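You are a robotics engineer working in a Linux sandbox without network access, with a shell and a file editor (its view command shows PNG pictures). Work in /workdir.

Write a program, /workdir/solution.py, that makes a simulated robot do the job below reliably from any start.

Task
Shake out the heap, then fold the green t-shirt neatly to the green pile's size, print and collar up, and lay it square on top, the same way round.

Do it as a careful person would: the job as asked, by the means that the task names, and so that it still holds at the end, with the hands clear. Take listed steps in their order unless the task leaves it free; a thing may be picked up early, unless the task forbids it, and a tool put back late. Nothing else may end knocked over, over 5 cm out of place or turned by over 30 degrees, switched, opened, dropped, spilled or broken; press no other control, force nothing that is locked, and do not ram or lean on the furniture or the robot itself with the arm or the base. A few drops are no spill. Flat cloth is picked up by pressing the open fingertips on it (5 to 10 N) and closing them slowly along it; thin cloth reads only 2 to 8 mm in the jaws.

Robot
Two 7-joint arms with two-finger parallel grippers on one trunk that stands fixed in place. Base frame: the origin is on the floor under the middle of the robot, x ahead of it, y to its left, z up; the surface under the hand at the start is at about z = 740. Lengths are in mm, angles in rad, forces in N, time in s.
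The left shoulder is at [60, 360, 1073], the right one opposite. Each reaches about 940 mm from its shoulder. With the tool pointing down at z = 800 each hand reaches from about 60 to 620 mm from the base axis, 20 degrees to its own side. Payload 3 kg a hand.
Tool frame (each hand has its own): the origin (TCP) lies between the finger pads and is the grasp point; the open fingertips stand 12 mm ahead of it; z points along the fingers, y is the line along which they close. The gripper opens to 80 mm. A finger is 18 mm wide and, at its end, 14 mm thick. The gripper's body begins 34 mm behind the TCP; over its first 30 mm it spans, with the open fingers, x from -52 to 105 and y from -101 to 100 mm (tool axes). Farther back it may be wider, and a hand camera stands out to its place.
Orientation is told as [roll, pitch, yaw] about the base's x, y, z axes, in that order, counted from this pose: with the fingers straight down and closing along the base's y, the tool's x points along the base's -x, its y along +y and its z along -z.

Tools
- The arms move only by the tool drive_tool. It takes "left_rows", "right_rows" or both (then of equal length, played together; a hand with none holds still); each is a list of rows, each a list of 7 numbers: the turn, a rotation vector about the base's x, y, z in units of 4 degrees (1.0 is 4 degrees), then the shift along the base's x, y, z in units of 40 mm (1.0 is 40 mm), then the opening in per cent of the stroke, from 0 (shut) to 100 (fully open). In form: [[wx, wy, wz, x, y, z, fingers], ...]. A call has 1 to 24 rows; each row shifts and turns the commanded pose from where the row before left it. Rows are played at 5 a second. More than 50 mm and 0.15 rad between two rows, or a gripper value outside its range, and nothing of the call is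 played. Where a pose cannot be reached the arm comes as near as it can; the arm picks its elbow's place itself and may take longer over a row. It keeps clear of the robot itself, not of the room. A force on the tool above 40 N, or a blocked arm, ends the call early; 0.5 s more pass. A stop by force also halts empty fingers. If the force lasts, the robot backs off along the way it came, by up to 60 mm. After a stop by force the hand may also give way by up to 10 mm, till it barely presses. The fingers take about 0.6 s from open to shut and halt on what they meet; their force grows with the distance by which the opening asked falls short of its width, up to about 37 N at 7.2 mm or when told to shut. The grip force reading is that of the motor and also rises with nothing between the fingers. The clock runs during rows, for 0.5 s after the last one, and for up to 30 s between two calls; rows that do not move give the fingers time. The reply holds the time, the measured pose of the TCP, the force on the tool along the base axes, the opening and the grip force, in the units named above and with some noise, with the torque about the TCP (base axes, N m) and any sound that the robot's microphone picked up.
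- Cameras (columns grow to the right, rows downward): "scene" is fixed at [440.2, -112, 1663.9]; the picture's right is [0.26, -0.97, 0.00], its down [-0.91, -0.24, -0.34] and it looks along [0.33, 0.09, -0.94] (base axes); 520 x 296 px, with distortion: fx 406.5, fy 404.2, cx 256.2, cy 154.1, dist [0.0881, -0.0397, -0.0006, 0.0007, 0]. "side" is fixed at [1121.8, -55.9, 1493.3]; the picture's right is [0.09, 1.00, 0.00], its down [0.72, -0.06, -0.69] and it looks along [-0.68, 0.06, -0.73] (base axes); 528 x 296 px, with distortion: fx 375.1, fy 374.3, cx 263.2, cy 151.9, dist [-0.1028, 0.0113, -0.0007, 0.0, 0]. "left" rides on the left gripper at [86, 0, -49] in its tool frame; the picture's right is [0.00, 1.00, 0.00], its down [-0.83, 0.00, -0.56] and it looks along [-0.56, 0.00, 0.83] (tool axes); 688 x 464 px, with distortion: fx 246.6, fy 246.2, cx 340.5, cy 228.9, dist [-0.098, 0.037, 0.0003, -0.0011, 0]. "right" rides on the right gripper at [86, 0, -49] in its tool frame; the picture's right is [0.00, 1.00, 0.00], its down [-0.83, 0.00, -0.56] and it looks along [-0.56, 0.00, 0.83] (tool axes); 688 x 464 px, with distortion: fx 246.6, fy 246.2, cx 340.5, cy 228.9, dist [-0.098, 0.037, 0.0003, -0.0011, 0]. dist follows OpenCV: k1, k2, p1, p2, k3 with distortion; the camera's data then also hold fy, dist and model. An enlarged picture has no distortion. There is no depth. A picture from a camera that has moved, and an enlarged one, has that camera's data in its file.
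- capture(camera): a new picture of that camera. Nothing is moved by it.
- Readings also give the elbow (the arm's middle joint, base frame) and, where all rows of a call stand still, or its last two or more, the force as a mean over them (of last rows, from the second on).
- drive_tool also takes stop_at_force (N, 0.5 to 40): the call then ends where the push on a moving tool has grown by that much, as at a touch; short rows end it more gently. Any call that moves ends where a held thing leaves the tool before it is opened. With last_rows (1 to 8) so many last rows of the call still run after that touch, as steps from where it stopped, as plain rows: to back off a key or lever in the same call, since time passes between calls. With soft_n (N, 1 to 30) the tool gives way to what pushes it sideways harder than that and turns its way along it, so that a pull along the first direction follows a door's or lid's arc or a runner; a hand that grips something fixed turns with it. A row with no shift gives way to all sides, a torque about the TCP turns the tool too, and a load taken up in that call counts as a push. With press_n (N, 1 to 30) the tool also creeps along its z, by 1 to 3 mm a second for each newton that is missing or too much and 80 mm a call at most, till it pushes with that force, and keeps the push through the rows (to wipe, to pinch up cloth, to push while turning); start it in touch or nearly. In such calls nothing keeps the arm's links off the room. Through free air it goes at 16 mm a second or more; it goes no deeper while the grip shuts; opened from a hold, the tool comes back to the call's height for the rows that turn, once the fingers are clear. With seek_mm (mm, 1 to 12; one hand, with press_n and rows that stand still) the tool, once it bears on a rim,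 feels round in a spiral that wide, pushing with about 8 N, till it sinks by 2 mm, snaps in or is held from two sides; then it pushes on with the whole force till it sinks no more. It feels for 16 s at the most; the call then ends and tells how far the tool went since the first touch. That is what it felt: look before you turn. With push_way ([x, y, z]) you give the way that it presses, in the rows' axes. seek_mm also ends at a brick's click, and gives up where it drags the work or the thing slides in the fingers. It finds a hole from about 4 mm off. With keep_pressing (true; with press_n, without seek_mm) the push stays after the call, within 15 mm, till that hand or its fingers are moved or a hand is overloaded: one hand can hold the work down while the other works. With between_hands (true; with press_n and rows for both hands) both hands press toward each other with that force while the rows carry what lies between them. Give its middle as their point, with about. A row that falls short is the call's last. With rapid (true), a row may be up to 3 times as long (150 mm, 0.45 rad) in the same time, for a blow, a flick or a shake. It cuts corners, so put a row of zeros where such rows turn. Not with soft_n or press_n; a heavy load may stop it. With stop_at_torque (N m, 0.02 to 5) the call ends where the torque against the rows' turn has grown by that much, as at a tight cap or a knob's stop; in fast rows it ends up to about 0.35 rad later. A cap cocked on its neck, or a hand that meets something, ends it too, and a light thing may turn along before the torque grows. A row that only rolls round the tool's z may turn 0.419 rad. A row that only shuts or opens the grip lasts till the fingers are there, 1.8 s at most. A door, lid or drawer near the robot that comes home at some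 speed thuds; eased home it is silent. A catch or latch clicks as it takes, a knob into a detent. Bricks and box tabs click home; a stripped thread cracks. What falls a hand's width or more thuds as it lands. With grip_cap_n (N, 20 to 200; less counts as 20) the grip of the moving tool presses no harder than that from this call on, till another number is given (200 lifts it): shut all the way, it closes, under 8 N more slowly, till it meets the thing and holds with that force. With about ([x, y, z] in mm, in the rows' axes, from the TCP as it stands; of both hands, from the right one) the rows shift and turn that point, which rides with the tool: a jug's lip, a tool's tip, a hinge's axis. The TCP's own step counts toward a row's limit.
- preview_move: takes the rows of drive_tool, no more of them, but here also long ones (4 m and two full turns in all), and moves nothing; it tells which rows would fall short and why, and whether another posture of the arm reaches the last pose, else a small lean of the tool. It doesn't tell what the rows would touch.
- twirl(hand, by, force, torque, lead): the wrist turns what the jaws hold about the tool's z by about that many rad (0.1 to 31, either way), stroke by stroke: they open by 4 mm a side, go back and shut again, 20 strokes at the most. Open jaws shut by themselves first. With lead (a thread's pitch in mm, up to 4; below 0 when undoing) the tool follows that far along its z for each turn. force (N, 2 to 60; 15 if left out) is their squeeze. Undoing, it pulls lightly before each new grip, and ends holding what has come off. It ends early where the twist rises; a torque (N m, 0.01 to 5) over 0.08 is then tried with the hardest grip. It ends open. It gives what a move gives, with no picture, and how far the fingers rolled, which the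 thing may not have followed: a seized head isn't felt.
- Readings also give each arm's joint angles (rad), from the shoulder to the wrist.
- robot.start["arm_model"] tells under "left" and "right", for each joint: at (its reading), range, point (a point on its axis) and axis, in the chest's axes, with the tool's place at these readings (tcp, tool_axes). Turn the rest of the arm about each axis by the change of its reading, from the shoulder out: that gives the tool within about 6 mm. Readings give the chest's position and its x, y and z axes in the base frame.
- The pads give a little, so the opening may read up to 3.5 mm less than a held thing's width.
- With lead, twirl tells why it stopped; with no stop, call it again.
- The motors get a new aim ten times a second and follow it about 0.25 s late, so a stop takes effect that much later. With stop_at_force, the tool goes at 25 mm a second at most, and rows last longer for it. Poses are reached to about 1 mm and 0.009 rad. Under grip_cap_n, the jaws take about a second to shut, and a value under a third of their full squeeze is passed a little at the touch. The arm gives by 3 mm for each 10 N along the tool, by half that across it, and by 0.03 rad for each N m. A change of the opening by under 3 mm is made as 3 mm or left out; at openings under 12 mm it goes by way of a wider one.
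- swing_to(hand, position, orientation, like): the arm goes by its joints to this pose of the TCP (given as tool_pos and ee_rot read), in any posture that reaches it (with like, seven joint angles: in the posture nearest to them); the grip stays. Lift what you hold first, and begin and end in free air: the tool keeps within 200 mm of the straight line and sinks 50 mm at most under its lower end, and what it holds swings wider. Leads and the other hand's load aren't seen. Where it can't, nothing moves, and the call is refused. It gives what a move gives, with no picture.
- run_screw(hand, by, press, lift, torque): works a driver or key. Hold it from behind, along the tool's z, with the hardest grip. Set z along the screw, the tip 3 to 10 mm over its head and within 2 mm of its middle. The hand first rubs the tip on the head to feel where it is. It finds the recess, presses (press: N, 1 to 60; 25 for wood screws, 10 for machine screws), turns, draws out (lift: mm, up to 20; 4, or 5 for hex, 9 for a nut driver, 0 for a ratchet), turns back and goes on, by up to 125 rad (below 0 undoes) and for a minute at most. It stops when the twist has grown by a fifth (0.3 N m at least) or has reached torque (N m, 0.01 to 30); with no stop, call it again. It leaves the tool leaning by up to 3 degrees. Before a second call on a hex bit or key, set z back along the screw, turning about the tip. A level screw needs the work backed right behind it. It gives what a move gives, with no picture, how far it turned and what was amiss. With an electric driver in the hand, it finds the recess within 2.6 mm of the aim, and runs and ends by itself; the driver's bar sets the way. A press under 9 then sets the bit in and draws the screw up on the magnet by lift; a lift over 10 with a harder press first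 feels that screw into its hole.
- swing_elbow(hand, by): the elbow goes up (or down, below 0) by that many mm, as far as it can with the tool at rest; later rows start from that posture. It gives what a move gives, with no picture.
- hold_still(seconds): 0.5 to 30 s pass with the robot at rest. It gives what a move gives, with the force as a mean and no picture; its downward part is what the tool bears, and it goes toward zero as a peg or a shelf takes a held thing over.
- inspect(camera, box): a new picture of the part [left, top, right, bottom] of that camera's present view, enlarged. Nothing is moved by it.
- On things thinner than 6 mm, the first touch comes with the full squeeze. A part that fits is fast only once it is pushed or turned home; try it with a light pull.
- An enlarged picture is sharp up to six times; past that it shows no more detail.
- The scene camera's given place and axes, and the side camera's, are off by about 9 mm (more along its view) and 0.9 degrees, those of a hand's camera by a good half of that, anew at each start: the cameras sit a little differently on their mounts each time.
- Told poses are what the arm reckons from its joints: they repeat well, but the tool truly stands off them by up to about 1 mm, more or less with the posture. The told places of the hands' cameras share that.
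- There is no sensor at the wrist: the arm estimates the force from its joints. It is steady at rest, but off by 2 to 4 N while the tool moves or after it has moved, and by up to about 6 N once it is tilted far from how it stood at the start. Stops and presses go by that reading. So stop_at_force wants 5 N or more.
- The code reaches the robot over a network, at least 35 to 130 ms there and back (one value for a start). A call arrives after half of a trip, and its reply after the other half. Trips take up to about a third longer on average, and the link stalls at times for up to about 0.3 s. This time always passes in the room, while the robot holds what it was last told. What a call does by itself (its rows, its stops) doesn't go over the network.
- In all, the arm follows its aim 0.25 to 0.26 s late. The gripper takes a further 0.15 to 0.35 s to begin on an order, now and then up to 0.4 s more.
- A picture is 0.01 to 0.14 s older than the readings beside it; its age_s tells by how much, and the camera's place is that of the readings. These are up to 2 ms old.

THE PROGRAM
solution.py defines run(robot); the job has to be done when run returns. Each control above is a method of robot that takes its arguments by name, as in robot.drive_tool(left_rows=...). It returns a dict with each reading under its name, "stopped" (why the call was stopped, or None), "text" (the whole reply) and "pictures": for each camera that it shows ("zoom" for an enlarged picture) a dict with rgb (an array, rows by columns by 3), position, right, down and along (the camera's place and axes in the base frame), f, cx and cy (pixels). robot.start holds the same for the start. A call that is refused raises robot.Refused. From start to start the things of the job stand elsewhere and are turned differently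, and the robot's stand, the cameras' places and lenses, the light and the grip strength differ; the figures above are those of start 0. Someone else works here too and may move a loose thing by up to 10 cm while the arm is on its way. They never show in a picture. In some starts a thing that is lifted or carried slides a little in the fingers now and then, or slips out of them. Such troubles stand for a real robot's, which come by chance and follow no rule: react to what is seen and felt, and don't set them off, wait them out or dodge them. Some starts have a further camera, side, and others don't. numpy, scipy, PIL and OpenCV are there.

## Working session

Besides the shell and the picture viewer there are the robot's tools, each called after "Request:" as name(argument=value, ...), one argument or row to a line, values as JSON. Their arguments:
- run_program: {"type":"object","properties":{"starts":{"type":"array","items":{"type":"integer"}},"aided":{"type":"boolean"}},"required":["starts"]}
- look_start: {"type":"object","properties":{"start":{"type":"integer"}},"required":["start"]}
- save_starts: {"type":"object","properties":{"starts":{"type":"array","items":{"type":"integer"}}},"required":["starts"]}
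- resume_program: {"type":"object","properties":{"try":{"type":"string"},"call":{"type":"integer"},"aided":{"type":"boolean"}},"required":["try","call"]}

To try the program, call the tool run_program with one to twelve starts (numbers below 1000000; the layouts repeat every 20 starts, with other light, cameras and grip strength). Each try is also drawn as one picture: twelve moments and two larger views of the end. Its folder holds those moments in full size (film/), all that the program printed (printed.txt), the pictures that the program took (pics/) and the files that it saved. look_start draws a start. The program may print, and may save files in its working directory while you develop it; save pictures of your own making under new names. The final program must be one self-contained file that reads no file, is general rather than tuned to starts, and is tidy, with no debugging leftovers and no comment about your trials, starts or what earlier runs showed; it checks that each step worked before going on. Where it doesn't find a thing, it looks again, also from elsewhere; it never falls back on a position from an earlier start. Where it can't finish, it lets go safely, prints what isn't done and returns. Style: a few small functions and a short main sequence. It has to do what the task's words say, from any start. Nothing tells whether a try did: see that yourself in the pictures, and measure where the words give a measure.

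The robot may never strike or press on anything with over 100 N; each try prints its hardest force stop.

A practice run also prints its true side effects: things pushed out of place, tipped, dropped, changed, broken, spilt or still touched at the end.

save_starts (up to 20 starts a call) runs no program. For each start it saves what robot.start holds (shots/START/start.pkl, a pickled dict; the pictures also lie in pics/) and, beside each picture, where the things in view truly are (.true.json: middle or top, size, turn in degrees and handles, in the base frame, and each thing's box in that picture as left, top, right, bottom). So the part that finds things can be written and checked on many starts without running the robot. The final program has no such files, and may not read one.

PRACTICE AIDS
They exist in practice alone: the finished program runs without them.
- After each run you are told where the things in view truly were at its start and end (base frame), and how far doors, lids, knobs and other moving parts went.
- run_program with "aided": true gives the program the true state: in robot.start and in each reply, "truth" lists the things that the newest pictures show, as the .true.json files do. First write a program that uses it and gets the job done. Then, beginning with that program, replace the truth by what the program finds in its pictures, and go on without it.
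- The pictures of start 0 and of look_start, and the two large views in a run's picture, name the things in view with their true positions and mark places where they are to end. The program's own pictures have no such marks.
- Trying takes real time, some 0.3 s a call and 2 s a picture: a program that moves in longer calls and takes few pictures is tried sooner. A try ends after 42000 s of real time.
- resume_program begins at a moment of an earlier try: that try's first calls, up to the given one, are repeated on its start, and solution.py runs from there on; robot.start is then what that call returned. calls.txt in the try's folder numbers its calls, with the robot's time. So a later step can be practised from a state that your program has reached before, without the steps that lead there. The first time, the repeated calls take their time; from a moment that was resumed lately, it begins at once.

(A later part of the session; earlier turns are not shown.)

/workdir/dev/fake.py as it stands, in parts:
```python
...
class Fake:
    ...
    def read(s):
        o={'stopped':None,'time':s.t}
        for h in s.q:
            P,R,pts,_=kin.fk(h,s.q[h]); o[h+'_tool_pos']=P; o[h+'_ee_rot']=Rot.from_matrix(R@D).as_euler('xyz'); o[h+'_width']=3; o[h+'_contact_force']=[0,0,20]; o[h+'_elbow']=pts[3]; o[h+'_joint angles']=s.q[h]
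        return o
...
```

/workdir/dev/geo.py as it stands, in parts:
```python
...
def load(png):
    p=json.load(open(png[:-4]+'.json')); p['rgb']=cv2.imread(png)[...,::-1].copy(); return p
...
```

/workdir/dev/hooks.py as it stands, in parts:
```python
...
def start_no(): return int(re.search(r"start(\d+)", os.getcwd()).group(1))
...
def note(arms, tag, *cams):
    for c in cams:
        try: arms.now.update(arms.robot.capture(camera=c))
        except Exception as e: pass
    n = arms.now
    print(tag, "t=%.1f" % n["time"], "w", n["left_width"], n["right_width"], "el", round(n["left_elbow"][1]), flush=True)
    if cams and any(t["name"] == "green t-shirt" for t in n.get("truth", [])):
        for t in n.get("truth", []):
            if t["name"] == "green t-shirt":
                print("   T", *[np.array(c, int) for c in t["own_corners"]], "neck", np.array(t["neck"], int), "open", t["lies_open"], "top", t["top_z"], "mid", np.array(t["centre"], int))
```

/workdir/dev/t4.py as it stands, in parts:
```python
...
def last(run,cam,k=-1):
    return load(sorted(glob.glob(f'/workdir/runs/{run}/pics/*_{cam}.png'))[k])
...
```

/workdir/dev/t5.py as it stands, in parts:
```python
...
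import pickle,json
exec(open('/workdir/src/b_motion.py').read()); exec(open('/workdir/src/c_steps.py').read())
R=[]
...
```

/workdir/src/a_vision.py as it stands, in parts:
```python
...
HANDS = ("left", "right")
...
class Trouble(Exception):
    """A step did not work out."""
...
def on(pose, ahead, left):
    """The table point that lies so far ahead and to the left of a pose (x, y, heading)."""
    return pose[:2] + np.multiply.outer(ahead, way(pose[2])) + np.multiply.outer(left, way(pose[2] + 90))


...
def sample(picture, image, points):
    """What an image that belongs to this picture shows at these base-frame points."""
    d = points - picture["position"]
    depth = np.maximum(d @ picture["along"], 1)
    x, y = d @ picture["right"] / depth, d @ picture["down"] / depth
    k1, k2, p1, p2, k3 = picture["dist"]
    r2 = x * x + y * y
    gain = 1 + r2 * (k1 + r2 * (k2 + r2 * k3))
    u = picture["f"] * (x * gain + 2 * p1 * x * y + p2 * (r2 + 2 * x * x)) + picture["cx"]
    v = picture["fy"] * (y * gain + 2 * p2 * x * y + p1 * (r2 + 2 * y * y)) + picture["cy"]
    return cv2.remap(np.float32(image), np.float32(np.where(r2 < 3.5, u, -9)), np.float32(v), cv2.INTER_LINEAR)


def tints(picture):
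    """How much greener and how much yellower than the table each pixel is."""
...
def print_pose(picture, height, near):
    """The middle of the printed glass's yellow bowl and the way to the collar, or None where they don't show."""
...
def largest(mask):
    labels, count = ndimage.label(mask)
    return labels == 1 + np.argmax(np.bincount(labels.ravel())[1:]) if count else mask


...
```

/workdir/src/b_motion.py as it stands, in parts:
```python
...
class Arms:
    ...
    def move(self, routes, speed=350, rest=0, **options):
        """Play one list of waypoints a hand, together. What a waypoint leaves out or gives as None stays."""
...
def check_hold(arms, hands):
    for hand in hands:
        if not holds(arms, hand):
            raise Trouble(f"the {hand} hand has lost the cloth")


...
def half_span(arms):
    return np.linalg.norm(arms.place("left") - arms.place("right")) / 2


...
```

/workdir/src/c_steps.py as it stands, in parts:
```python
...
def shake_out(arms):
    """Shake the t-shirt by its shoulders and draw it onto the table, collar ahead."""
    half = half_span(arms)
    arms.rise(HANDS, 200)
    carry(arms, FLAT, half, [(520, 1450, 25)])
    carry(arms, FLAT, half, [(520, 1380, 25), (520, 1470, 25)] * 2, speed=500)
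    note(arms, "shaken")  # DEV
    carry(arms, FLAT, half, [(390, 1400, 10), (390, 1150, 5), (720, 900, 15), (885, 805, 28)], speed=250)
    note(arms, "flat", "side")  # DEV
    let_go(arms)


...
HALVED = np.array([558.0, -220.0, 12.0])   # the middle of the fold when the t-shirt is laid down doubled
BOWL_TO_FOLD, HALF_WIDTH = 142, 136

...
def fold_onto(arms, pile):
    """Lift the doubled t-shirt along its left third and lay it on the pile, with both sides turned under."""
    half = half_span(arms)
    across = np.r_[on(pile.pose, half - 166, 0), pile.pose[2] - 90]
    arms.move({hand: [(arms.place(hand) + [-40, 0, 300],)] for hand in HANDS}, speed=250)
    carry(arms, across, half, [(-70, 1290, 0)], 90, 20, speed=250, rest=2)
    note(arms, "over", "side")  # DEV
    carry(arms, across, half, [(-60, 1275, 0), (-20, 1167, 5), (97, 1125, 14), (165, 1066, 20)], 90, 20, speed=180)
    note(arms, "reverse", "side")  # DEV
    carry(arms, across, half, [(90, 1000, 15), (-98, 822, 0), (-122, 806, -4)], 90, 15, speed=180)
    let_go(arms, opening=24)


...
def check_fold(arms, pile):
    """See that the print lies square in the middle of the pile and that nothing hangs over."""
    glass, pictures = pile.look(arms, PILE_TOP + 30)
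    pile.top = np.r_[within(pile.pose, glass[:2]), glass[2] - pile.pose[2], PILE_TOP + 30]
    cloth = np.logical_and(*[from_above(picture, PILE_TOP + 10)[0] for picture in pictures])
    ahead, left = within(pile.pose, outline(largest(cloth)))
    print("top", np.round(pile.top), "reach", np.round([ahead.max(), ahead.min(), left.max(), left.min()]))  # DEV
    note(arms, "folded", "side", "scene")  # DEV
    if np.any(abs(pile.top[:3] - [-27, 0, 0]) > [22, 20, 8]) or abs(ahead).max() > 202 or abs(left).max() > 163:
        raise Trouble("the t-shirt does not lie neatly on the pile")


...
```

```bash
cd /workdir/dev; cat > vf.py <<'E'
import cv2,numpy as np,glob,sys,re
from t4 import *
rows=[]
for d in sorted(sum([glob.glob(f'../runs/{r}*') for r in sys.argv[1:]],[])):
    r=d[8:]; a=[]
    try:
        ps=[last(r,'left',k) for k in (-2,-1)]
        g0=np.mean([print_pose(p,807,np.array([780,300])) for p in ps],0)
    except Exception as e:
        print(r,e); continue
    for p in ps:
        g=print_pose(p,807,g0[:2]); c=np.r_[on(g,25,0),g[2]]
        A,L=np.mgrid[230:-230:-1.25,200:-200:-1.25]
        im=np.uint8(sample(p,p['rgb'],np.dstack([on(c,A,L),np.full(A.shape,797)])))[...,::-1].copy()
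        cv2.rectangle(im,(int((200-143)/1.25),int((230-186)/1.25)),(int((200+143)/1.25),int((230+186)/1.25)),(0,0,255),1)
        a.append(im)
    cv2.putText(a[0],r,(3,14),0,0.5,(0,0,180),1)
    for cam in ('side',):
        fs=sorted(glob.glob(f'{d}/pics/*_{cam}.png'))
        if len(fs)>1:
            p=load(fs[-1]); v=np.r_[g0[:2],790]-p['position']; u=p['cx']+p['f']*(v@p['right'])/(v@p['along']); w=p['cy']+p['f']*(v@p['down'])/(v@p['along'])
            a.append(cv2.resize(cv2.getRectSubPix(p['rgb'][...,::-1].copy(),(190,218),(float(u),float(w))),(320,368),interpolation=cv2.INTER_CUBIC))
        else: a.append(np.zeros_like(a[0]))
    rows.append(np.hstack(a))
if len(rows)%2: rows.append(np.zeros_like(rows[0]))
cv2.imwrite('v.png',np.uint8(np.clip(1.3*np.vstack([np.hstack(rows[i:i+2]) for i in range(0,len(rows),2)]),0,255)))
E
python3 vf.py 043
```

```text
(no output)
```

View /workdir/dev/v.png

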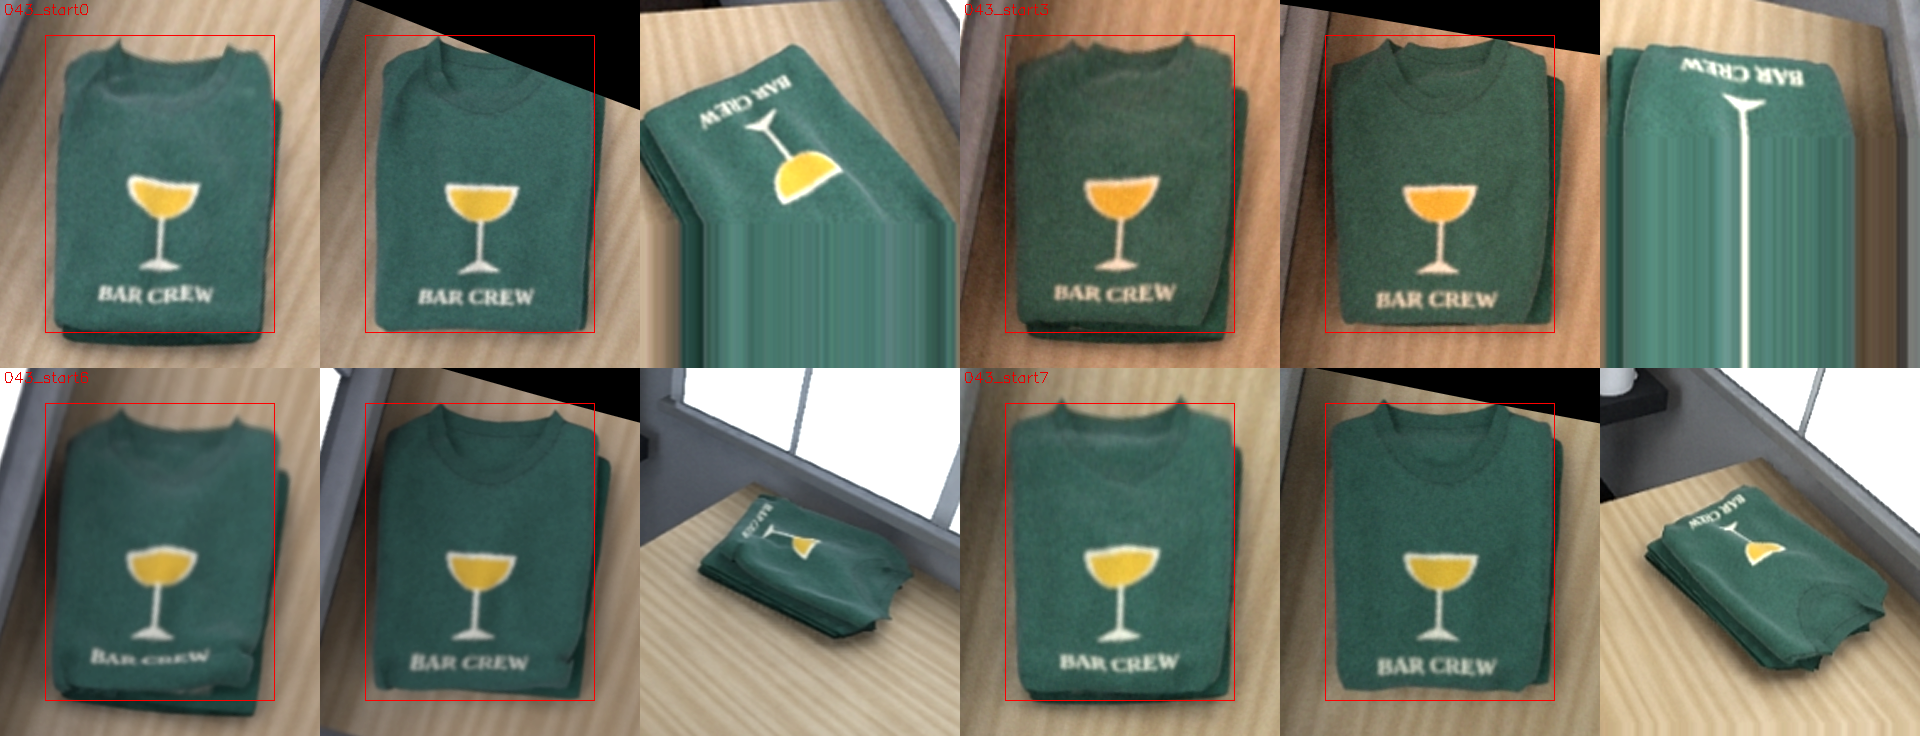

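```bash
cd /workdir/dev; python3 - <<'E'
import json,glob
T=json.load(open(glob.glob('../shots/3/**/*scene.true.json',recursive=True)[0])); T=T if isinstance(T,list) else T.get('things',T)
for t in T: print({k:v for k,v in t.items() if k not in('own_corners',)})
E
cat > vo.py <<'E'
import cv2,numpy as np,glob,sys,re
from t4 import *
rows=[]
for d in sorted(sum([glob.glob(f'../runs/{r}*') for r in sys.argv[1:]],[])):
    r=d[8:]; a=[]
    ps=[load(f) for f in sorted(glob.glob(f'{d}/pics/*_left.png'))]
    # pairs of looks at the pile while aside
    ix=[i for i,p in enumerate(ps[:-1]) if abs(p['position'][1]-300)<3 and p['position'][0]<540 and ps[i+1]['position'][0]>700 and (g:=print_pose(p,790,np.array([590,300]))) is not None and abs(g[2]-80)<15]
    i0,i1=ix[-3],ix[-2]
    g=np.mean([print_pose(ps[i0+k],777,np.array([590,300])) for k in (0,1)],0); c=np.r_[on(g,38,0),g[2]]
    A,L=np.mgrid[230:-230:-1.,200:-200:-1.]
    for k in (0,1):
        pts=lambda z: np.dstack([on(c,A,L),np.full(A.shape,z)])
        bare=np.uint8(sample(ps[i0+k],ps[i0+k]['rgb'],pts(772)))[...,::-1].copy()
        m=largest(ndimage.binary_fill_holes(sample(ps[i0+k],tints(ps[i0+k])[0],pts(772))>0.27))
        im=np.uint8(sample(ps[i1+k],ps[i1+k]['rgb'],pts(795)))[...,::-1].copy()
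        im[m^ndimage.binary_erosion(m)]=(0,0,200)
        for j in range(-200,201,25): im[228:232,max(0,200+j-1):200+j]=200
        a.append(im)
    cv2.putText(a[0],r,(3,14),0,0.5,(0,0,180),1)
    rows.append(np.hstack(a))
if len(rows)%2: rows.append(np.zeros_like(rows[0]))
cv2.imwrite('v.png',np.uint8(np.clip(1.4*np.vstack([np.hstack(rows[i:i+2]) for i in range(0,len(rows),2)]),0,255)))
E
python3 vo.py 043
```

```text
{'name': 'green t-shirt', 'centre': [698.0, -233.0, 784.0], 'corners': [[788.0, -304.0, 743.0], [764.0, -88.0, 747.0], [590.0, -161.0, 750.0], [635.0, -308.0, 802.0]], 'top_z': 884.0, 'lies_open': 0.12, 'neck': [589.0, -201.0, 744.0], 'box': [147, 196, 242, 280]}
{'name': 'folded green t-shirt', 'centre': [804.0, 323.0, 769.0], 'size': [286.0, 372.0, 20.0], 'yaw': -96.0, 'tilt': 0, 'foot_top_z': [760.0, 779.0], 'box': [301, 118, 433, 246]}
{'name': 'folded green t-shirt', 'centre': [808.0, 310.0, 749.0], 'size': [286.0, 372.0, 20.0], 'yaw': -99.0, 'tilt': 0, 'foot_top_z': [736.0, 762.0], 'box': [300, 135, 413, 245]}
```

View /workdir/dev/v.png

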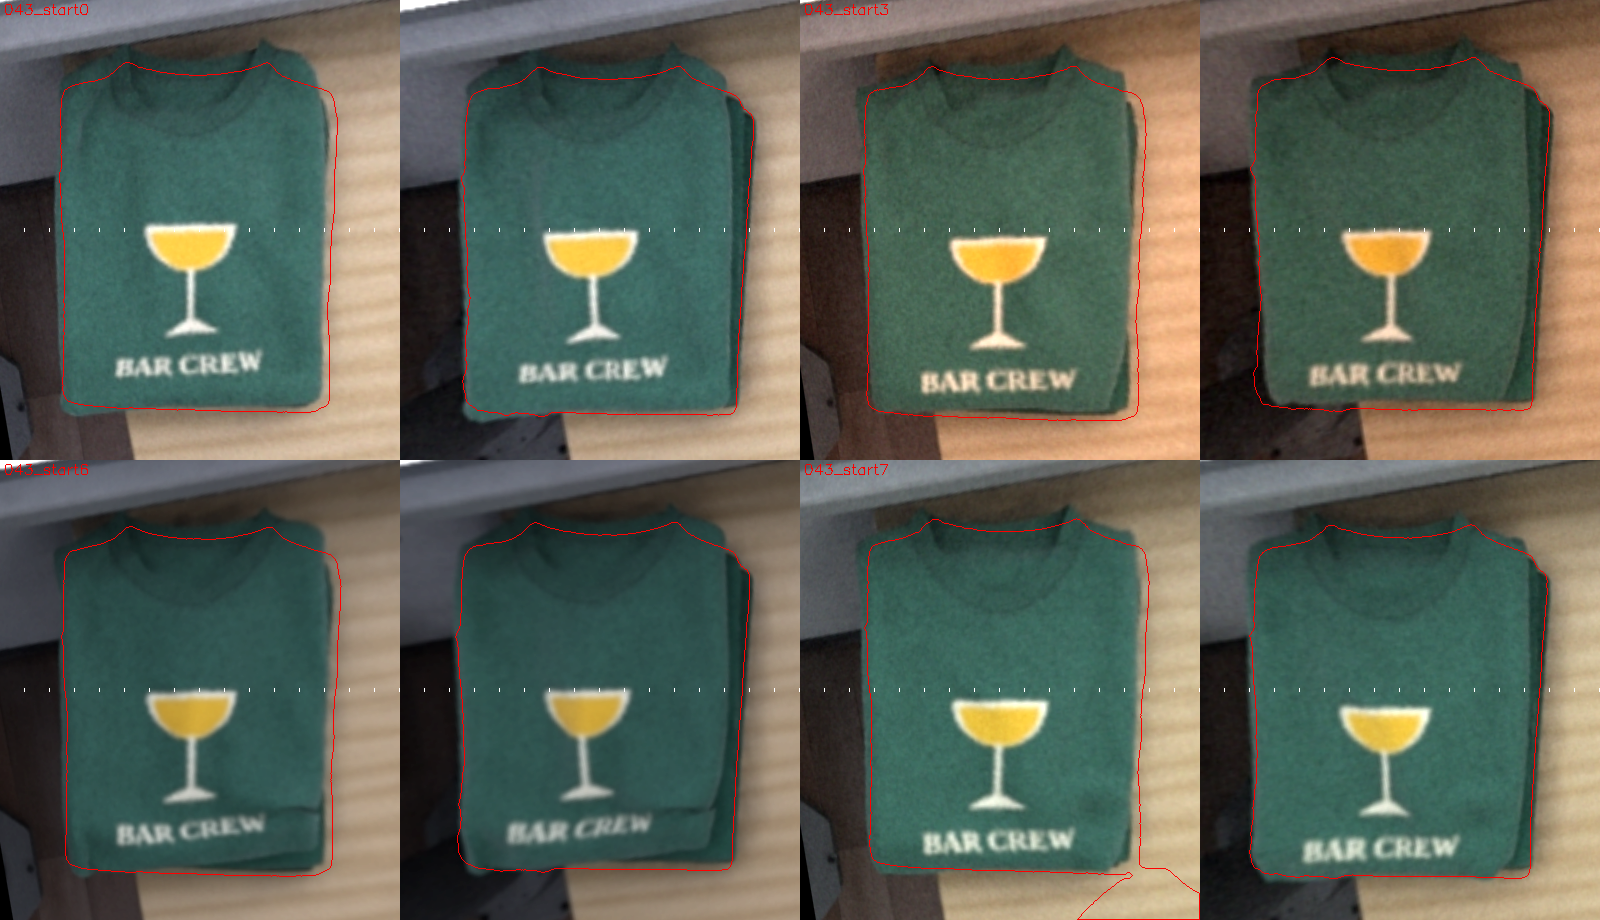

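```bash
cd /workdir/dev; cat > vs.py <<'E'
import cv2,numpy as np,glob,sys
from t4 import *
# vs.py x y z size run:idx,idx ... side-camera crops around a point
x,y,z,s=map(float,sys.argv[1:5]); a=[]
for arg in sys.argv[5:]:
    r,ix=arg.split(':')
    fs=sorted(glob.glob(f'../runs/{r}/pics/*_side.png'))
    for i in ix.split(','):
        p=load(fs[int(i)]); v=np.r_[x,y,z]-p['position']; d=v@p['along']; u=p['cx']+p['f']*(v@p['right'])/d; w=p['cy']+p['f']*(v@p['down'])/d; n=int(s*p['f']/d)
        im=cv2.resize(cv2.getRectSubPix(p['rgb'][...,::-1].copy(),(n,n),(float(u),float(w))),(380,380),interpolation=cv2.INTER_CUBIC)
        cv2.putText(im,r+':'+fs[int(i)][-12:-9],(3,14),0,0.5,(0,0,180),1); a.append(im)
while len(a)%4: a.append(np.zeros_like(a[0]))
cv2.imwrite('v.png',np.uint8(np.clip(1.3*np.vstack([np.hstack(a[i:i+4]) for i in range(0,len(a),4)]),0,255)))
E
python3 vs.py 620 270 880 600 043_start6:-5,-4,-3,-2 043_start3:-5,-4,-3,-2
```

```text
(no output)
```

View /workdir/dev/v.png

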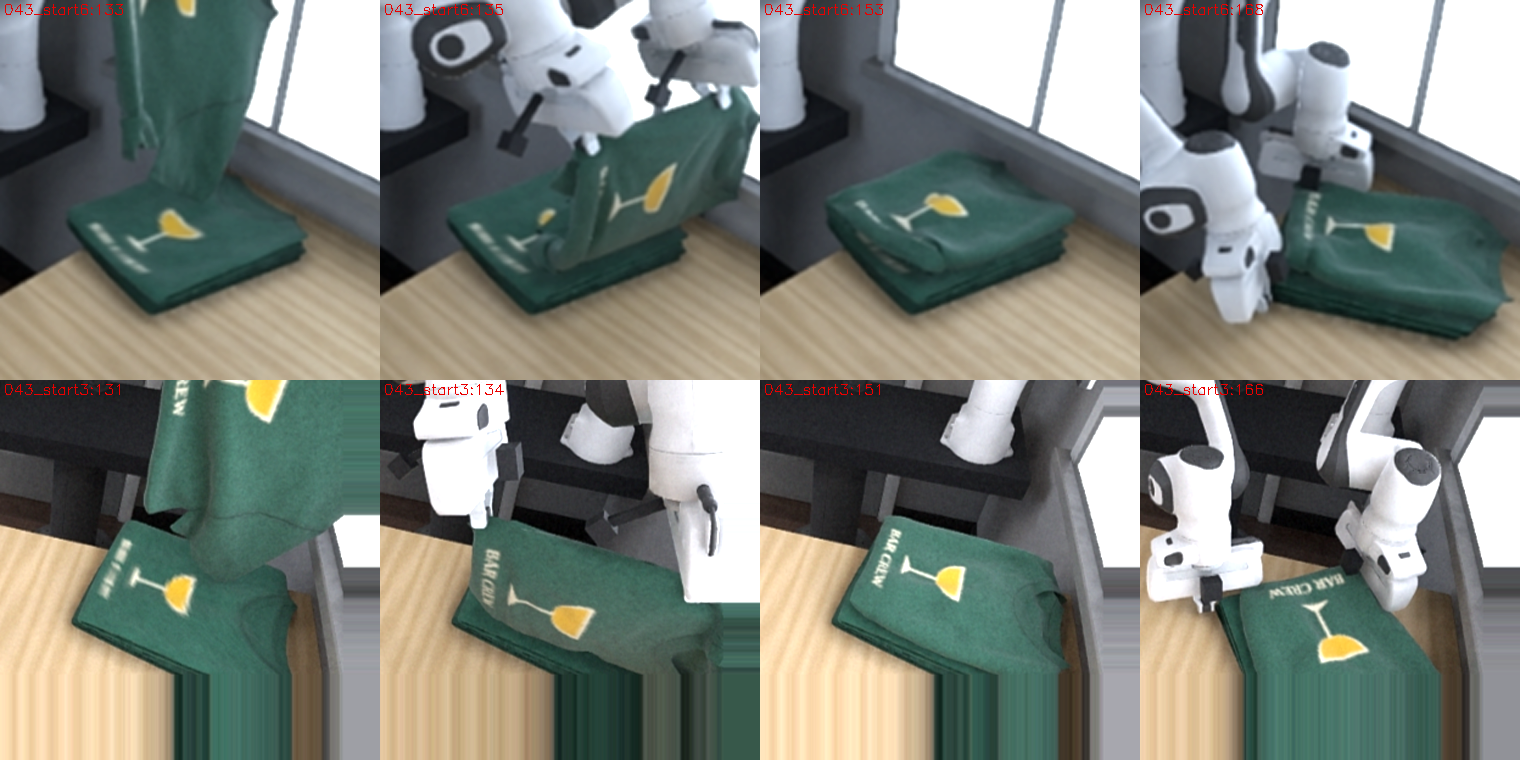

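```bash
cd /workdir; python3 - <<'E'
c=open('src/c_steps.py').read()
c=c.replace("BOWL_TO_FOLD, HALF_WIDTH = 142, 136","BOWL_TO_FOLD, HALF_WIDTH = 142, 140")
c=c.replace('''    half = half_span(arms)
    across = np.r_[on(pile.pose, half - 166, 0)''','''    half = half_span(arms) + 2
    across = np.r_[on(pile.pose, half - 171, 0)''')
c=c.replace("[(-60, 1275, 0), (-20, 1167, 5), (97, 1125, 14), (165, 1066, 20)]","[(-60, 1275, 0), (-15, 1165, 5), (105, 1122, 14), (180, 1066, 20)]")
c=c.replace("[(90, 1000, 15), (-98, 822, 0), (-122, 806, -4)]","[(95, 1000, 15), (-96, 822, 0), (-120, 806, -4)]")
c=c.replace("[-27, 0, 0]","[-30, 2, 0]")
open('src/c_steps.py','w').write(c)
E
cat > dev/f1.py <<'E'
GOES = 4
_note, _check, fired = note, check_fold, []
def note(arms, tag, *cams):
    _note(arms, tag, *cams)
    fault = {9: ("shaken", ["left"]), 10: ("over", ["right"]), 12: ("shaken", HANDS)}.get(start_no())
    if fault and tag == fault[0] and not fired:
        fired.append(1); print("FAULT")
        arms.move({h: [(None, None, 30)] for h in fault[1]}); check_hold(arms, HANDS)
def check_fold(arms, pile):
    _check(arms, pile)
    if start_no() == 8 and not fired:
        fired.append(1); raise Trouble("FAULT")
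E
bash dev/mk.sh src/a_vision.py src/b_motion.py src/c_steps.py dev/hooks.py dev/f1.py; python3 -c "import solution"
sed -i 's/^    if cams and any/    if cams and tag[:3] in ("han", "put", "fol", "dia", "fla") and any/' dev/hooks.py; bash dev/mk.sh src/a_vision.py src/b_motion.py src/c_steps.py dev/hooks.py dev/f1.py
```

```text
(no output)
```

Request:
run_program(
  starts=[8,9,10,12],
  aided=true,
)

```text
start 8: the program ran to its end; ended at 753 s after 456 calls; force stops 0; side effects: none; picture: runs/044_start8/film.png
truly, at the start (base frame, mm): green t-shirt middle [698.0, -233.0, 784.0], its own corners (two of the hem, then the upper outer ends) [[792.0, -225.0, 743.0], [688.0, -251.0, 742.0], [779.0, -108.0, 752.0], [767.0, -292.0, 741.0]], the middle of its top edge [589.0, -201.0, 744.0], 12% lying open; folded green t-shirt middle [740.0, 298.0, 769.0], turned -91.0 degrees; folded green t-shirt middle [746.0, 289.0, 749.0], turned -93.0 degrees
truly, at the end (base frame, mm): green t-shirt middle [645.0, -170.0, 780.0], its own corners (two of the hem, then the upper outer ends) [[645.0, -191.0, 745.0], [665.0, -126.0, 750.0], [621.0, -102.0, 759.0], [721.0, -232.0, 780.0]], the middle of its top edge [669.0, -207.0, 826.0], 14% lying open
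op 1612.0 mid [ 644  -80 1137]
tip [737. -64.] -109 t=523.3 w 79.6 1.6 el 310
diag t=536.2 w 4.8 1.6 el 343
   T [ 589 -250 1075] [ 620 -267 1132] [ 539  182 1097] [ 608  185 1001] neck [ 602  342 1314] open 0.19 top 1328.0 mid [ 603   47 1171]
area 174792 False t=545.2 w 80.0 1.6 el 289
twist 0.35 t=550.2 w 80.0 1.6 el 344
hang 786.0 t=554.7 w 80.0 1.6 el 344
   T [ 676  -47 1350] [ 665  -53 1399] [689 -12 959] [579 -33 935] neck [695 -89 840] open 0.08 top 1612.0 mid [ 637  -69 1133]
tip [722. -67.] -117 t=561.0 w 80.0 1.6 el 310
diag t=578.0 w 6.4 1.6 el 347
   T [ 561 -245 1093] [ 612 -259 1137] [ 540  183 1105] [595 167 991] neck [ 601  328 1311] open 0.2 top 1330.0 mid [ 603   46 1176]
area 180949 False t=588.8 w 80.0 1.6 el 288
twist 0.43 t=594.0 w 80.0 1.6 el 344
hang 801.0 t=599.3 w 80.0 1.6 el 342
   T [ 674  -44 1350] [ 662  -55 1397] [665  -5 957] [569 -11 936] neck [675 -67 860] open 0.08 top 1613.0 mid [ 632  -61 1133]
tip [706. -75.] -102 t=605.6 w 80.0 1.6 el 309
diag t=618.2 w 5.6 1.6 el 354
   T [ 611 -258 1082] [ 625 -269 1138] [ 537  170 1127] [587 155 996] neck [ 599  325 1314] open 0.19 top 1327.0 mid [ 599   38 1185]
area 179407 False t=627.3 w 79.6 1.6 el 285
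twist 0.57 t=632.7 w 79.6 1.6 el 344
fold: the t-shirt does not open out
put down t=647.6 w 79.6 39.6 el 351
   T [ 704 -177  766] [ 678 -205  762] [685  83 741] [622 163 782] neck [669  -4 743] open 0.21 top 827.0 mid [658 -44 770]
pile [591. 321.  81.] off [-152.   20.   81.]
tip [608. 109.] -66 t=661.1 w 79.6 79.6 el 338
hang 618.0 t=674.6 w 79.6 5.2 el 342
   T [ 652 -135 1131] [ 699 -115 1067] [ 665  -39 1155] [ 666  -67 1653] neck [ 668  -41 1473] open 0.07 top 1662.0 mid [ 652  -82 1341]
fold: the t-shirt does not hang by a corner
Not done: the t-shirt does not lie neatly folded on the pile.
  MISS right [ -0.  -0. -80.] [ 621.  -80. 1720.]
put down t=690.5 w 79.6 39.6 el 342
   T [ 645 -191  745] [ 665 -126  750] [ 621 -102  759] [ 721 -232  780] neck [ 669 -207  826] open 0.14 top 857.0 mid [ 645 -170  781]
pile [591. 332.  82.] off [-151.   32.   82.]
twist -0.21 t=702.3 w 79.6 79.6 el 355
twist 0.80 t=705.5 w 79.6 79.6 el 357
  MISS left [-1.  1. 91.] [398. 199. 761.]
  MISS right [ -2.   0. 100.] [743. 153. 761.]
turned t=720.1 w 0.0 0.0 el 356
pile [690. 281.  24.] off [-53. -19.  24.]
twist -0.23 t=733.4 w 79.6 80.0 el 349
twist 0.26 t=736.6 w 79.6 80.0 el 350
pushed t=742.6 w 79.6 80.0 el 334
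pile [745. 292.   8.] off [ 2. -9.  8.]
end t=752.2 w 79.6 80.0 el 352

start 9: the program ran to its end; ended at 622 s after 385 calls; force stops 1, the hardest at 48 N; side effects: none; picture: runs/044_start9/film.png
truly, at the start (base frame, mm): green t-shirt middle [682.0, -188.0, 784.0], its own corners (two of the hem, then the upper outer ends) [[588.0, -195.0, 743.0], [692.0, -169.0, 742.0], [601.0, -313.0, 752.0], [613.0, -128.0, 741.0]], the middle of its top edge [791.0, -219.0, 744.0], 12% lying open; folded green t-shirt middle [735.0, 323.0, 769.0], turned -97.0 degrees; folded green t-shirt middle [738.0, 312.0, 749.0], turned -100.0 degrees
truly, at the end (base frame, mm): green t-shirt middle [639.0, -137.0, 767.0], its own corners (two of the hem, then the upper outer ends) [[590.0, 104.0, 753.0], [538.0, -130.0, 741.0], [669.0, -310.0, 788.0], [663.0, -57.0, 751.0]], the middle of its top edge [764.0, -138.0, 743.0], 22% lying open

   T [ 624  371 1314] [ 570  177 1276] [ 639 -327 1294] [625  88 906] neck [ 626 -241 1083] open 0.19 top 1339.0 mid [ 606  -15 1196]
area 175691 False t=404.0 w 80.0 3.8 el 276
twist 0.90 t=410.5 w 80.0 3.8 el 344
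hang 763.0 t=415.7 w 80.0 3.8 el 342
   T [608 -37 861] [ 547 -106 1061] [ 606  -30 1581] [ 625  -32 1020] neck [ 608   33 1383] open 0.07 top 1634.0 mid [ 629  -61 1244]
tip [ 624. -130.] -84 t=421.9 w 80.0 3.6 el 309
diag t=432.9 w 3.4 3.6 el 367
   T [ 592  376 1314] [576  76 975] [ 637 -332 1304] [626  62 911] neck [ 621 -265 1090] open 0.14 top 1339.0 mid [ 607  -45 1177]
area 186848 False t=442.2 w 80.0 3.6 el 276
twist 0.94 t=448.3 w 80.0 3.6 el 344
hang 767.0 t=452.8 w 80.0 3.6 el 341
   T [544 -70 859] [ 627 -123 1057] [ 603  -30 1581] [ 661  -70 1024] neck [ 616   15 1375] open 0.08 top 1635.0 mid [ 630  -81 1244]
tip [596. -82.] -75 t=458.9 w 80.0 3.6 el 309
diag t=470.8 w 3.5 3.6 el 371
   T [ 594  384 1321] [576  73 976] [ 631 -328 1308] [628  75 927] neck [ 613 -261 1092] open 0.14 top 1343.0 mid [ 605  -42 1184]
area 183150 False t=479.6 w 79.6 3.6 el 274
twist 1.06 t=485.9 w 79.6 3.6 el 344
twist 0.21 t=488.7 w 79.6 3.6 el 344
hang 762.0 t=493.2 w 79.6 3.6 el 342
   T [580 -68 859] [ 605 -146 1059] [ 596  -32 1580] [ 657  -63 1025] neck [ 582   -4 1379] open 0.07 top 1635.0 mid [ 628  -80 1244]
tip [618. -64.] -82 t=499.4 w 79.6 3.6 el 310
diag t=511.7 w 4.7 3.6 el 361
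   T [ 595  376 1329] [564  87 986] [ 628 -321 1311] [626  68 914] neck [ 621 -262 1088] open 0.15 top 1339.0 mid [ 603  -41 1177]
area 182404 False t=520.6 w 79.6 3.6 el 280
twist 0.80 t=526.3 w 79.6 3.6 el 344
fold: the t-shirt does not open out
put down t=540.7 w 79.6 39.6 el 350
   T [672  95 743] [ 538 -129  741] [ 668 -310  789] [663 -58 751] neck [ 764 -138  744] open 0.22 top 850.0 mid [ 646 -136  767]
pile [585. 316.  81.] off [-154.   -7.   87.]
tip [597. 105.] -60 t=554.0 w 79.6 79.6 el 339
fold: stopped in row 2 (right hand): the force on the tool passed its limit at 48 N (the readings are from after the stop); the commanded pose is now the measured one
Not done: the t-shirt does not lie neatly folded on the pile.
pile [586. 319.  81.] off [-153.   -5.   88.]
twist 0.07 t=574.4 w 79.6 79.6 el 356
twist 0.99 t=577.5 w 79.6 79.6 el 356
turned t=591.1 w 0.0 0.0 el 360
pile [667. 296.  20.] off [-72. -28.  26.]
twist -0.02 t=604.8 w 80.0 80.0 el 354
pushed t=611.1 w 80.0 80.0 el 360
pile [748. 309.  -0.] off [  9. -15.   6.]
end t=621.3 w 80.0 80.0 el 352

start 10: the program ran to its end; ended at 746 s after 436 calls; force stops 0; side effects: none; picture: runs/044_start10/film.png
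truly, at the start (base frame, mm): green t-shirt middle [698.0, -233.0, 784.0], its own corners (two of the hem, then the upper outer ends) [[792.0, -225.0, 743.0], [688.0, -251.0, 742.0], [779.0, -108.0, 752.0], [767.0, -292.0, 741.0]], the middle of its top edge [589.0, -201.0, 744.0], 12% lying open; folded green t-shirt middle [742.0, 262.0, 769.0], turned -80.0 degrees; folded green t-shirt middle [747.0, 264.0, 749.0], turned -83.0 degrees
truly, at the end (base frame, mm): green t-shirt middle [609.0, -118.0, 770.0], its own corners (two of the hem, then the upper outer ends) [[663.0, -229.0, 814.0], [703.0, -155.0, 760.0], [493.0, 33.0, 742.0], [666.0, -139.0, 741.0]], the middle of its top edge [582.0, 32.0, 766.0], 18% lying open
9] [ 598   23 1305] [546 -31 963] [ 651 -130 1065] neck [675 -92 910] open 0.09 top 1625.0 mid [ 631  -72 1201]
tip [ 544. -111.] -39 t=493.3 w 80.0 2.3 el 310
diag t=506.9 w 5.1 2.3 el 374
   T [ 615 -301 1170] [ 647 -132 1063] [ 602  348 1318] [606 -60 852] neck [ 594  252 1050] open 0.15 top 1346.0 mid [ 607   29 1142]
area 201510 False t=515.7 w 80.0 2.3 el 274
twist 1.09 t=522.0 w 80.0 2.3 el 344
twist 0.26 t=525.0 w 80.0 2.3 el 344
hang 715.0 t=529.6 w 80.0 2.3 el 343
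   T [ 670  -51 1484] [ 677  -27 1301] [586 -19 958] [ 680 -117 1067] neck [ 560 -151  914] open 0.1 top 1626.0 mid [ 633  -88 1193]
tip [632. -24.] -103 t=536.0 w 80.0 2.3 el 309
diag t=552.3 w 5.1 2.3 el 358
   T [ 602 -297 1166] [ 634 -159 1043] [ 608  345 1306] [626  52 969] neck [ 569  308 1230] open 0.17 top 1335.0 mid [ 606   54 1185]
area 173872 False t=561.4 w 80.0 2.3 el 283
twist 0.65 t=567.0 w 80.0 2.3 el 344
hang 721.0 t=571.7 w 80.0 2.3 el 341
   T [ 667  -57 1481] [ 664  -56 1300] [580   6 960] [ 671 -123 1065] neck [616 -95 937] open 0.08 top 1626.0 mid [ 629  -89 1191]
tip [580. -28.] -59 t=578.0 w 80.0 2.3 el 309
diag t=590.0 w 4.3 2.3 el 374
   T [ 609 -291 1170] [ 632 -147 1051] [ 604  337 1311] [633  58 981] neck [ 628  305 1237] open 0.14 top 1338.0 mid [ 609   59 1198]
area 163165 False t=599.3 w 80.0 2.3 el 273
twist 1.11 t=605.8 w 80.0 2.3 el 344
twist 0.23 t=608.6 w 80.0 2.3 el 344
hang 725.0 t=613.3 w 80.0 2.3 el 342
   T [ 667  -60 1481] [ 657  -50 1299] [551 -67 954] [ 653 -140 1064] neck [642 -45 934] open 0.07 top 1626.0 mid [ 624  -87 1189]
tip [619. -33.] -76 t=619.7 w 80.0 2.3 el 310
diag t=632.0 w 4.7 2.3 el 364
   T [ 605 -291 1171] [ 627 -145 1054] [ 551  247 1126] [628  63 995] neck [ 622  305 1258] open 0.15 top 1336.0 mid [ 602   53 1195]
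area 159460 False t=641.1 w 79.6 2.3 el 277
twist 0.90 t=648.0 w 79.6 2.3 el 344
fold: the t-shirt does not open out
Not done: the t-shirt does not lie neatly folded on the pile.
put down t=667.0 w 79.6 40.2 el 351
   T [ 656 -220  818] [ 705 -154  764] [588  91 746] [ 672 -138  741] neck [695  86 759] open 0.19 top 855.0 mid [637 -97 772]
pile [595. 336.  78.] off [-149.   71.   68.]
twist 0.09 t=678.7 w 79.6 80.0 el 358
turned t=692.8 w 0.0 0.0 el 317
pile [681. 290.  47.] off [-63.  25.  37.]
twist 0.13 t=708.4 w 79.6 80.0 el 341
turned t=719.5 w 0.0 0.0 el 302
pile [680. 237.  26.] off [-65. -28.  15.]
pushed t=735.4 w 80.0 80.0 el 306
pile [747. 247.  15.] off [  2. -18.   5.]
end t=745.2 w 80.0 80.0 el 347

start 12: the program ran to its end; ended at 629 s after 388 calls; force stops 1, the hardest at 47 N; side effects: none; picture: runs/044_start12/film.png
truly, at the start (base frame, mm): green t-shirt middle [698.0, -233.0, 784.0], its own corners (two of the hem, then the upper outer ends) [[792.0, -225.0, 743.0], [688.0, -251.0, 742.0], [779.0, -108.0, 752.0], [767.0, -292.0, 741.0]], the middle of its top edge [589.0, -201.0, 744.0], 12% lying open; folded green t-shirt middle [738.0, 303.0, 769.0], turned -73.0 degrees; folded green t-shirt middle [742.0, 297.0, 749.0], turned -76.0 degrees
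truly, at the end (base frame, mm): green t-shirt middle [642.0, -181.0, 771.0], its own corners (two of the hem, then the upper outer ends) [[603.0, 34.0, 751.0], [706.0, -156.0, 742.0], [680.0, -248.0, 804.0], [613.0, -148.0, 750.0]], the middle of its top edge [622.0, -233.0, 794.0], 21% lying open
3.   65.]
tip [632. -10.] -85 t=396.0 w 79.9 79.9 el 338
hang 694.0 t=409.2 w 79.9 2.7 el 342
   T [ 594 -156  930] [ 693 -131 1104] [ 694 -109 1547] [ 567  -18 1102] neck [ 639  -38 1390] open 0.08 top 1637.0 mid [ 640  -83 1288]
tip [ 645. -130.] -85 t=415.5 w 79.9 2.7 el 310
diag t=429.1 w 3.4 2.7 el 361
   T [ 603  312 1307] [612  98 995] [ 612 -343 1208] [ 582  187 1233] neck [ 649 -114 1217] open 0.24 top 1333.0 mid [ 602  -16 1207]
area 125982 False t=437.7 w 79.9 2.4 el 280
twist 0.74 t=443.3 w 79.9 2.4 el 344
hang 713.0 t=447.8 w 79.9 2.4 el 341
   T [ 579 -112  921] [ 684  -92 1095] [ 702  -59 1548] [ 561  -85 1093] neck [ 655  -45 1388] open 0.07 top 1636.0 mid [ 637  -97 1279]
tip [ 657. -123.] -110 t=454.2 w 79.9 2.4 el 309
diag t=467.1 w 2.4 2.4 el 360
   T [ 603  316 1251] [ 640   94 1015] [ 623 -328 1208] [ 587   90 1087] neck [ 602 -152 1188] open 0.19 top 1333.0 mid [ 598  -43 1175]
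area 129498 False t=475.8 w 79.9 2.4 el 281
twist 0.79 t=482.1 w 79.9 2.4 el 344
hang 725.0 t=486.7 w 79.9 2.4 el 342
   T [616 -51 920] [ 696 -105 1092] [ 651  -37 1530] [ 616 -140 1111] neck [ 636  -97 1389] open 0.07 top 1635.0 mid [ 637 -100 1275]
tip [706. -84.] -113 t=492.9 w 79.9 2.4 el 309
diag t=506.7 w 2.7 2.4 el 355
   T [ 600  316 1253] [ 643   94 1031] [ 643 -305 1226] [ 592   86 1080] neck [ 602 -153 1191] open 0.16 top 1333.0 mid [ 600  -42 1182]
area 134267 False t=515.6 w 79.9 2.4 el 284
twist 0.60 t=521.3 w 79.9 2.4 el 344
hang 725.0 t=526.5 w 79.9 2.4 el 341
   T [617 -14 926] [ 709  -73 1094] [ 670  -61 1529] [ 626 -127 1110] neck [ 639  -93 1388] open 0.07 top 1636.0 mid [ 639  -89 1275]
tip [711. -79.] -111 t=532.8 w 79.9 2.4 el 309
diag t=545.4 w 3.4 2.4 el 351
   T [ 597  321 1254] [ 640  102 1044] [ 641 -304 1226] [ 594   89 1083] neck [ 602 -152 1192] open 0.16 top 1333.0 mid [ 599  -39 1186]
area 135944 False t=555.0 w 79.9 2.4 el 285
twist 0.55 t=560.2 w 79.9 2.4 el 344
fold: the t-shirt does not open out
Not done: the t-shirt does not lie neatly folded on the pile.
put down t=574.9 w 79.9 40.5 el 350
   T [652  77 742] [ 706 -156  742] [ 680 -248  804] [ 613 -148  750] neck [ 622 -233  794] open 0.22 top 842.0 mid [ 644 -180  771]
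pile [588. 318.  82.] off [-153.   13.   65.]
twist 0.08 t=586.5 w 79.9 79.9 el 356
turned t=600.4 w 0.0 0.0 el 348
pile [684. 273.  25.] off [-57. -31.   8.]
twist -0.14 t=613.5 w 79.9 79.6 el 347
pushed t=619.2 w 79.9 79.6 el 312
pile [745. 293.  23.] off [  4. -12.   6.]
end t=628.6 w 79.9 79.6 el 352
```

```bash
cd /workdir; cat > dev/lg.sh <<'E'
#!/bin/bash
# compact log
for r in "$@"; do echo "== $r"; grep -v '^twist\|^pile\|^slid\|^seams\|^shaken\|^turned\|^pushed\|^over\|^reverse\|^ends' /workdir/runs/$r/printed.txt | sed -E 's/ t=([0-9]+)\.[0-9] w ([0-9.]+) ([0-9.]+) el [0-9]+/ @\1 \2,\3/; s/ open .*//; s/ +/ /g; s/\[ /[/g' | awk '/^ T/{printf "%s",$0; next}{printf "\n%s",$0}' | cut -c1-170; echo; done
E
chmod +x dev/lg.sh; dev/lg.sh 044_start8 044_start9 | grep -v '^diag\|^flat \[\|^halved' | head -90
```

```text
== 044_start8

tip [762. -97.] -131 @36 80.0,80.0
hang 760.0 @56 80.0,3.2 T [578 -75 865] [693 -87 1080] [608 -71 1607] [698 -114 965] neck [584 -100 1297]
tip [608. -70.] -82 @62 80.0,3.2
area 211413 True @83 79.6,3.2
spread [[564.0, -77.0], [835.0, -373.0]] @88 79.6,80.0
flat @111 2.4,2.4 T [454 105 553] [476 -349 548] [794 -290 741] [805 35 741] neck [870 -141 779]
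top [-23. 0. 4. 807.] reach [185. -185. 149. -136.]
folded @213 79.6,80.0 T [585 414 794] [646 435 791] [549 379 780] [612 358 788] neck [616 487 782]
fold: FAULT
put down @245 40.4,80.0 T [551 -197 742] [671 -112 742] [720 -92 745] [597 -157 828] neck [684 -229 786]
tip [734. -96.] -99 @261 80.0,80.0
hang 759.0 @275 80.0,3.6 T [657 -85 857] [591 -30 1051] [614 -58 1615] [614 -109 1058] neck [582 -64 1432]
tip [694. -90.] -114 @281 80.0,3.6
area 193692 False @304 80.0,3.6
hang 755.0 @314 80.0,3.6 T [699 -151 861] [693 -29 1046] [611 -62 1612] [608 -167 1064] neck [679 -144 1439]
tip [724. -83.] -103 @321 80.0,3.6
area 192412 False @342 80.0,3.6
hang 762.0 @352 80.0,3.6 T [695 -106 849] [584 15 1050] [611 -63 1607] [622 -137 1061] neck [686 -131 1436]
tip [709. -77.] -92 @359 80.0,3.6
area 198905 False @380 80.0,3.6
hang 764.0 @391 80.0,3.2 T [694 -110 847] [637 20 1049] [611 -61 1609] [635 -129 1062] neck [693 -130 1439]
tip [726. -81.] -94 @397 80.0,3.2
area 195397 False @421 80.0,3.6
fold: the t-shirt does not
put down @446 80.0,40.4 T [710 0 748] [581 -50 742] [688 -242 839] [592 -161 741] neck [639 -272 754]
tip [686. 87.] -115 @460 80.0,80.0
 MISS right [6. 3. 22.] [681. 77. 760.]
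hang 782.0 @478 80.0,1.6 T [660 -142 1357] [677 -88 1410] [613 -5 977] [540 -128 943] neck [658 -37 848]
tip [731. -64.] -108 @484 80.0,1.6
area 158253 False @506 79.6,1.6
hang 780.0 @517 79.6,1.6 T [609 -120 1351] [659 -130 1412] [705 -44 966] [574 -60 937] neck [709 -104 843]
tip [737. -64.] -109 @523 79.6,1.6
area 174792 False @545 80.0,1.6
hang 786.0 @554 80.0,1.6 T [676 -47 1350] [665 -53 1399] [689 -12 959] [579 -33 935] neck [695 -89 840]
tip [722. -67.] -117 @561 80.0,1.6
area 180949 False @588 80.0,1.6
hang 801.0 @599 80.0,1.6 T [674 -44 1350] [662 -55 1397] [665 -5 957] [569 -11 936] neck [675 -67 860]
tip [706. -75.] -102 @605 80.0,1.6
area 179407 False @627 79.6,1.6
fold: the t-shirt does not
put down @647 79.6,39.6 T [704 -177 766] [678 -205 762] [685 83 741] [622 163 782] neck [669 -4 743]
tip [608. 109.] -66 @661 79.6,79.6
hang 618.0 @674 79.6,5.2 T [652 -135 1131] [699 -115 1067] [665 -39 1155] [666 -67 1653] neck [668 -41 1473]
fold: the t-shirt does not hang by a corner
Not done: the t-shirt does not lie neatly folded on the pile.
 MISS right [-0. -0. -80.] [621. -80. 1720.]
put down @690 79.6,39.6 T [645 -191 745] [665 -126 750] [621 -102 759] [721 -232 780] neck [669 -207 826]
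 MISS left [-1. 1. 91.] [398. 199. 761.]
 MISS right [-2. 0. 100.] [743. 153. 761.]
end @752 79.6,80.0

== 044_start9

tip [618. -320.] 54 @40 79.6,80.0
hang 761.0 @56 79.6,3.1 T [611 -57 862] [718 -104 1084] [613 -71 1608] [730 -103 965] neck [596 -123 1293]
tip [660. -63.] -82 @62 79.6,3.0
area 230749 True @84 79.7,3.0
spread [[553.0, -82.0], [833.0, -364.0]] @89 79.7,80.0
FAULT
fold: the left hand has lost the cloth
 MISS left [0. 0. -40.] [503. 61. 1566.]
put down @124 80.0,40.0 T [657 45 742] [667 -74 741] [629 -262 741] [565 -80 741] neck [624 -216 771]
tip [674. 96.] -140 @137 80.0,80.0
 MISS right [9. -0. 18.] [664. 88. 760.]
hang 712.0 @152 80.0,3.9 T [613 -75 1583] [619 -131 1231] [616 -105 904] [657 31 1107] neck [652 -70 980]
tip [639. -32.] -102 @159 80.0,3.9
area 216323 False @184 79.6,3.8
hang 729.0 @195 79.6,3.8 T [633 -93 1566] [673 -100 1232] [539 -122 912] [665 -39 1100] neck [618 -87 980]
tip [537. -28.] -47 @201 79.6,3.8
area 202923 False @224 79.8,3.8
hang 733.0 @237 79.8,3.6 T [643 -102 1565] [696 -109 1233] [585 -71 908] [707 -45 1094] neck [625 -108 980]
tip [584. -12.] -60 @244 79.8,3.8
area 196041 False @271 80.0,3.8
hang 732.0 @281 80.0,3.6 T [649 -101 1562] [714 -76 1234] [586 -68 914] [663 2 1095] neck [611 -150 984]
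tip [636. -13.] -94 @287 80.0,3.8
area 185470 False @308 79.6,3.6
fold: the t-shirt does not
put down @327 79.6,39.6 T [644 -259 759] [684 -175 751] [662 109 773] [651 -45 750] neck [598 35 746]
tip [738. 124.] -106 @359 80.0,79.7
hang 734.0 @376 80.0,3.9 T [635 -103 876] [602 -63 1077] [589 -27 1585] [569 -30 1027] neck [590 20 1384]
tip [634. -118.] -74 @382 80.0,3.8
area 175691 False @404 80.0,3.8
hang 763.0 @415 80.0,3.8 T [608 -37 861] [547 -106 1061] [606 -30 1581] [625 -32 1020] neck [608 33 1383]
tip [624. -130.] -84 @421 80.0,3.6
area 186848 False @442 80.0,3.6
hang 767.0 @452 80.0,3.6 T [544 -70 859] [627 -123 1057] [603 -30 1581] [661 -70 1024] neck [616 15 1375]
tip [596. -82.] -75 @458 80.0,3.6
area 183150 False @479 79.6,3.6
```

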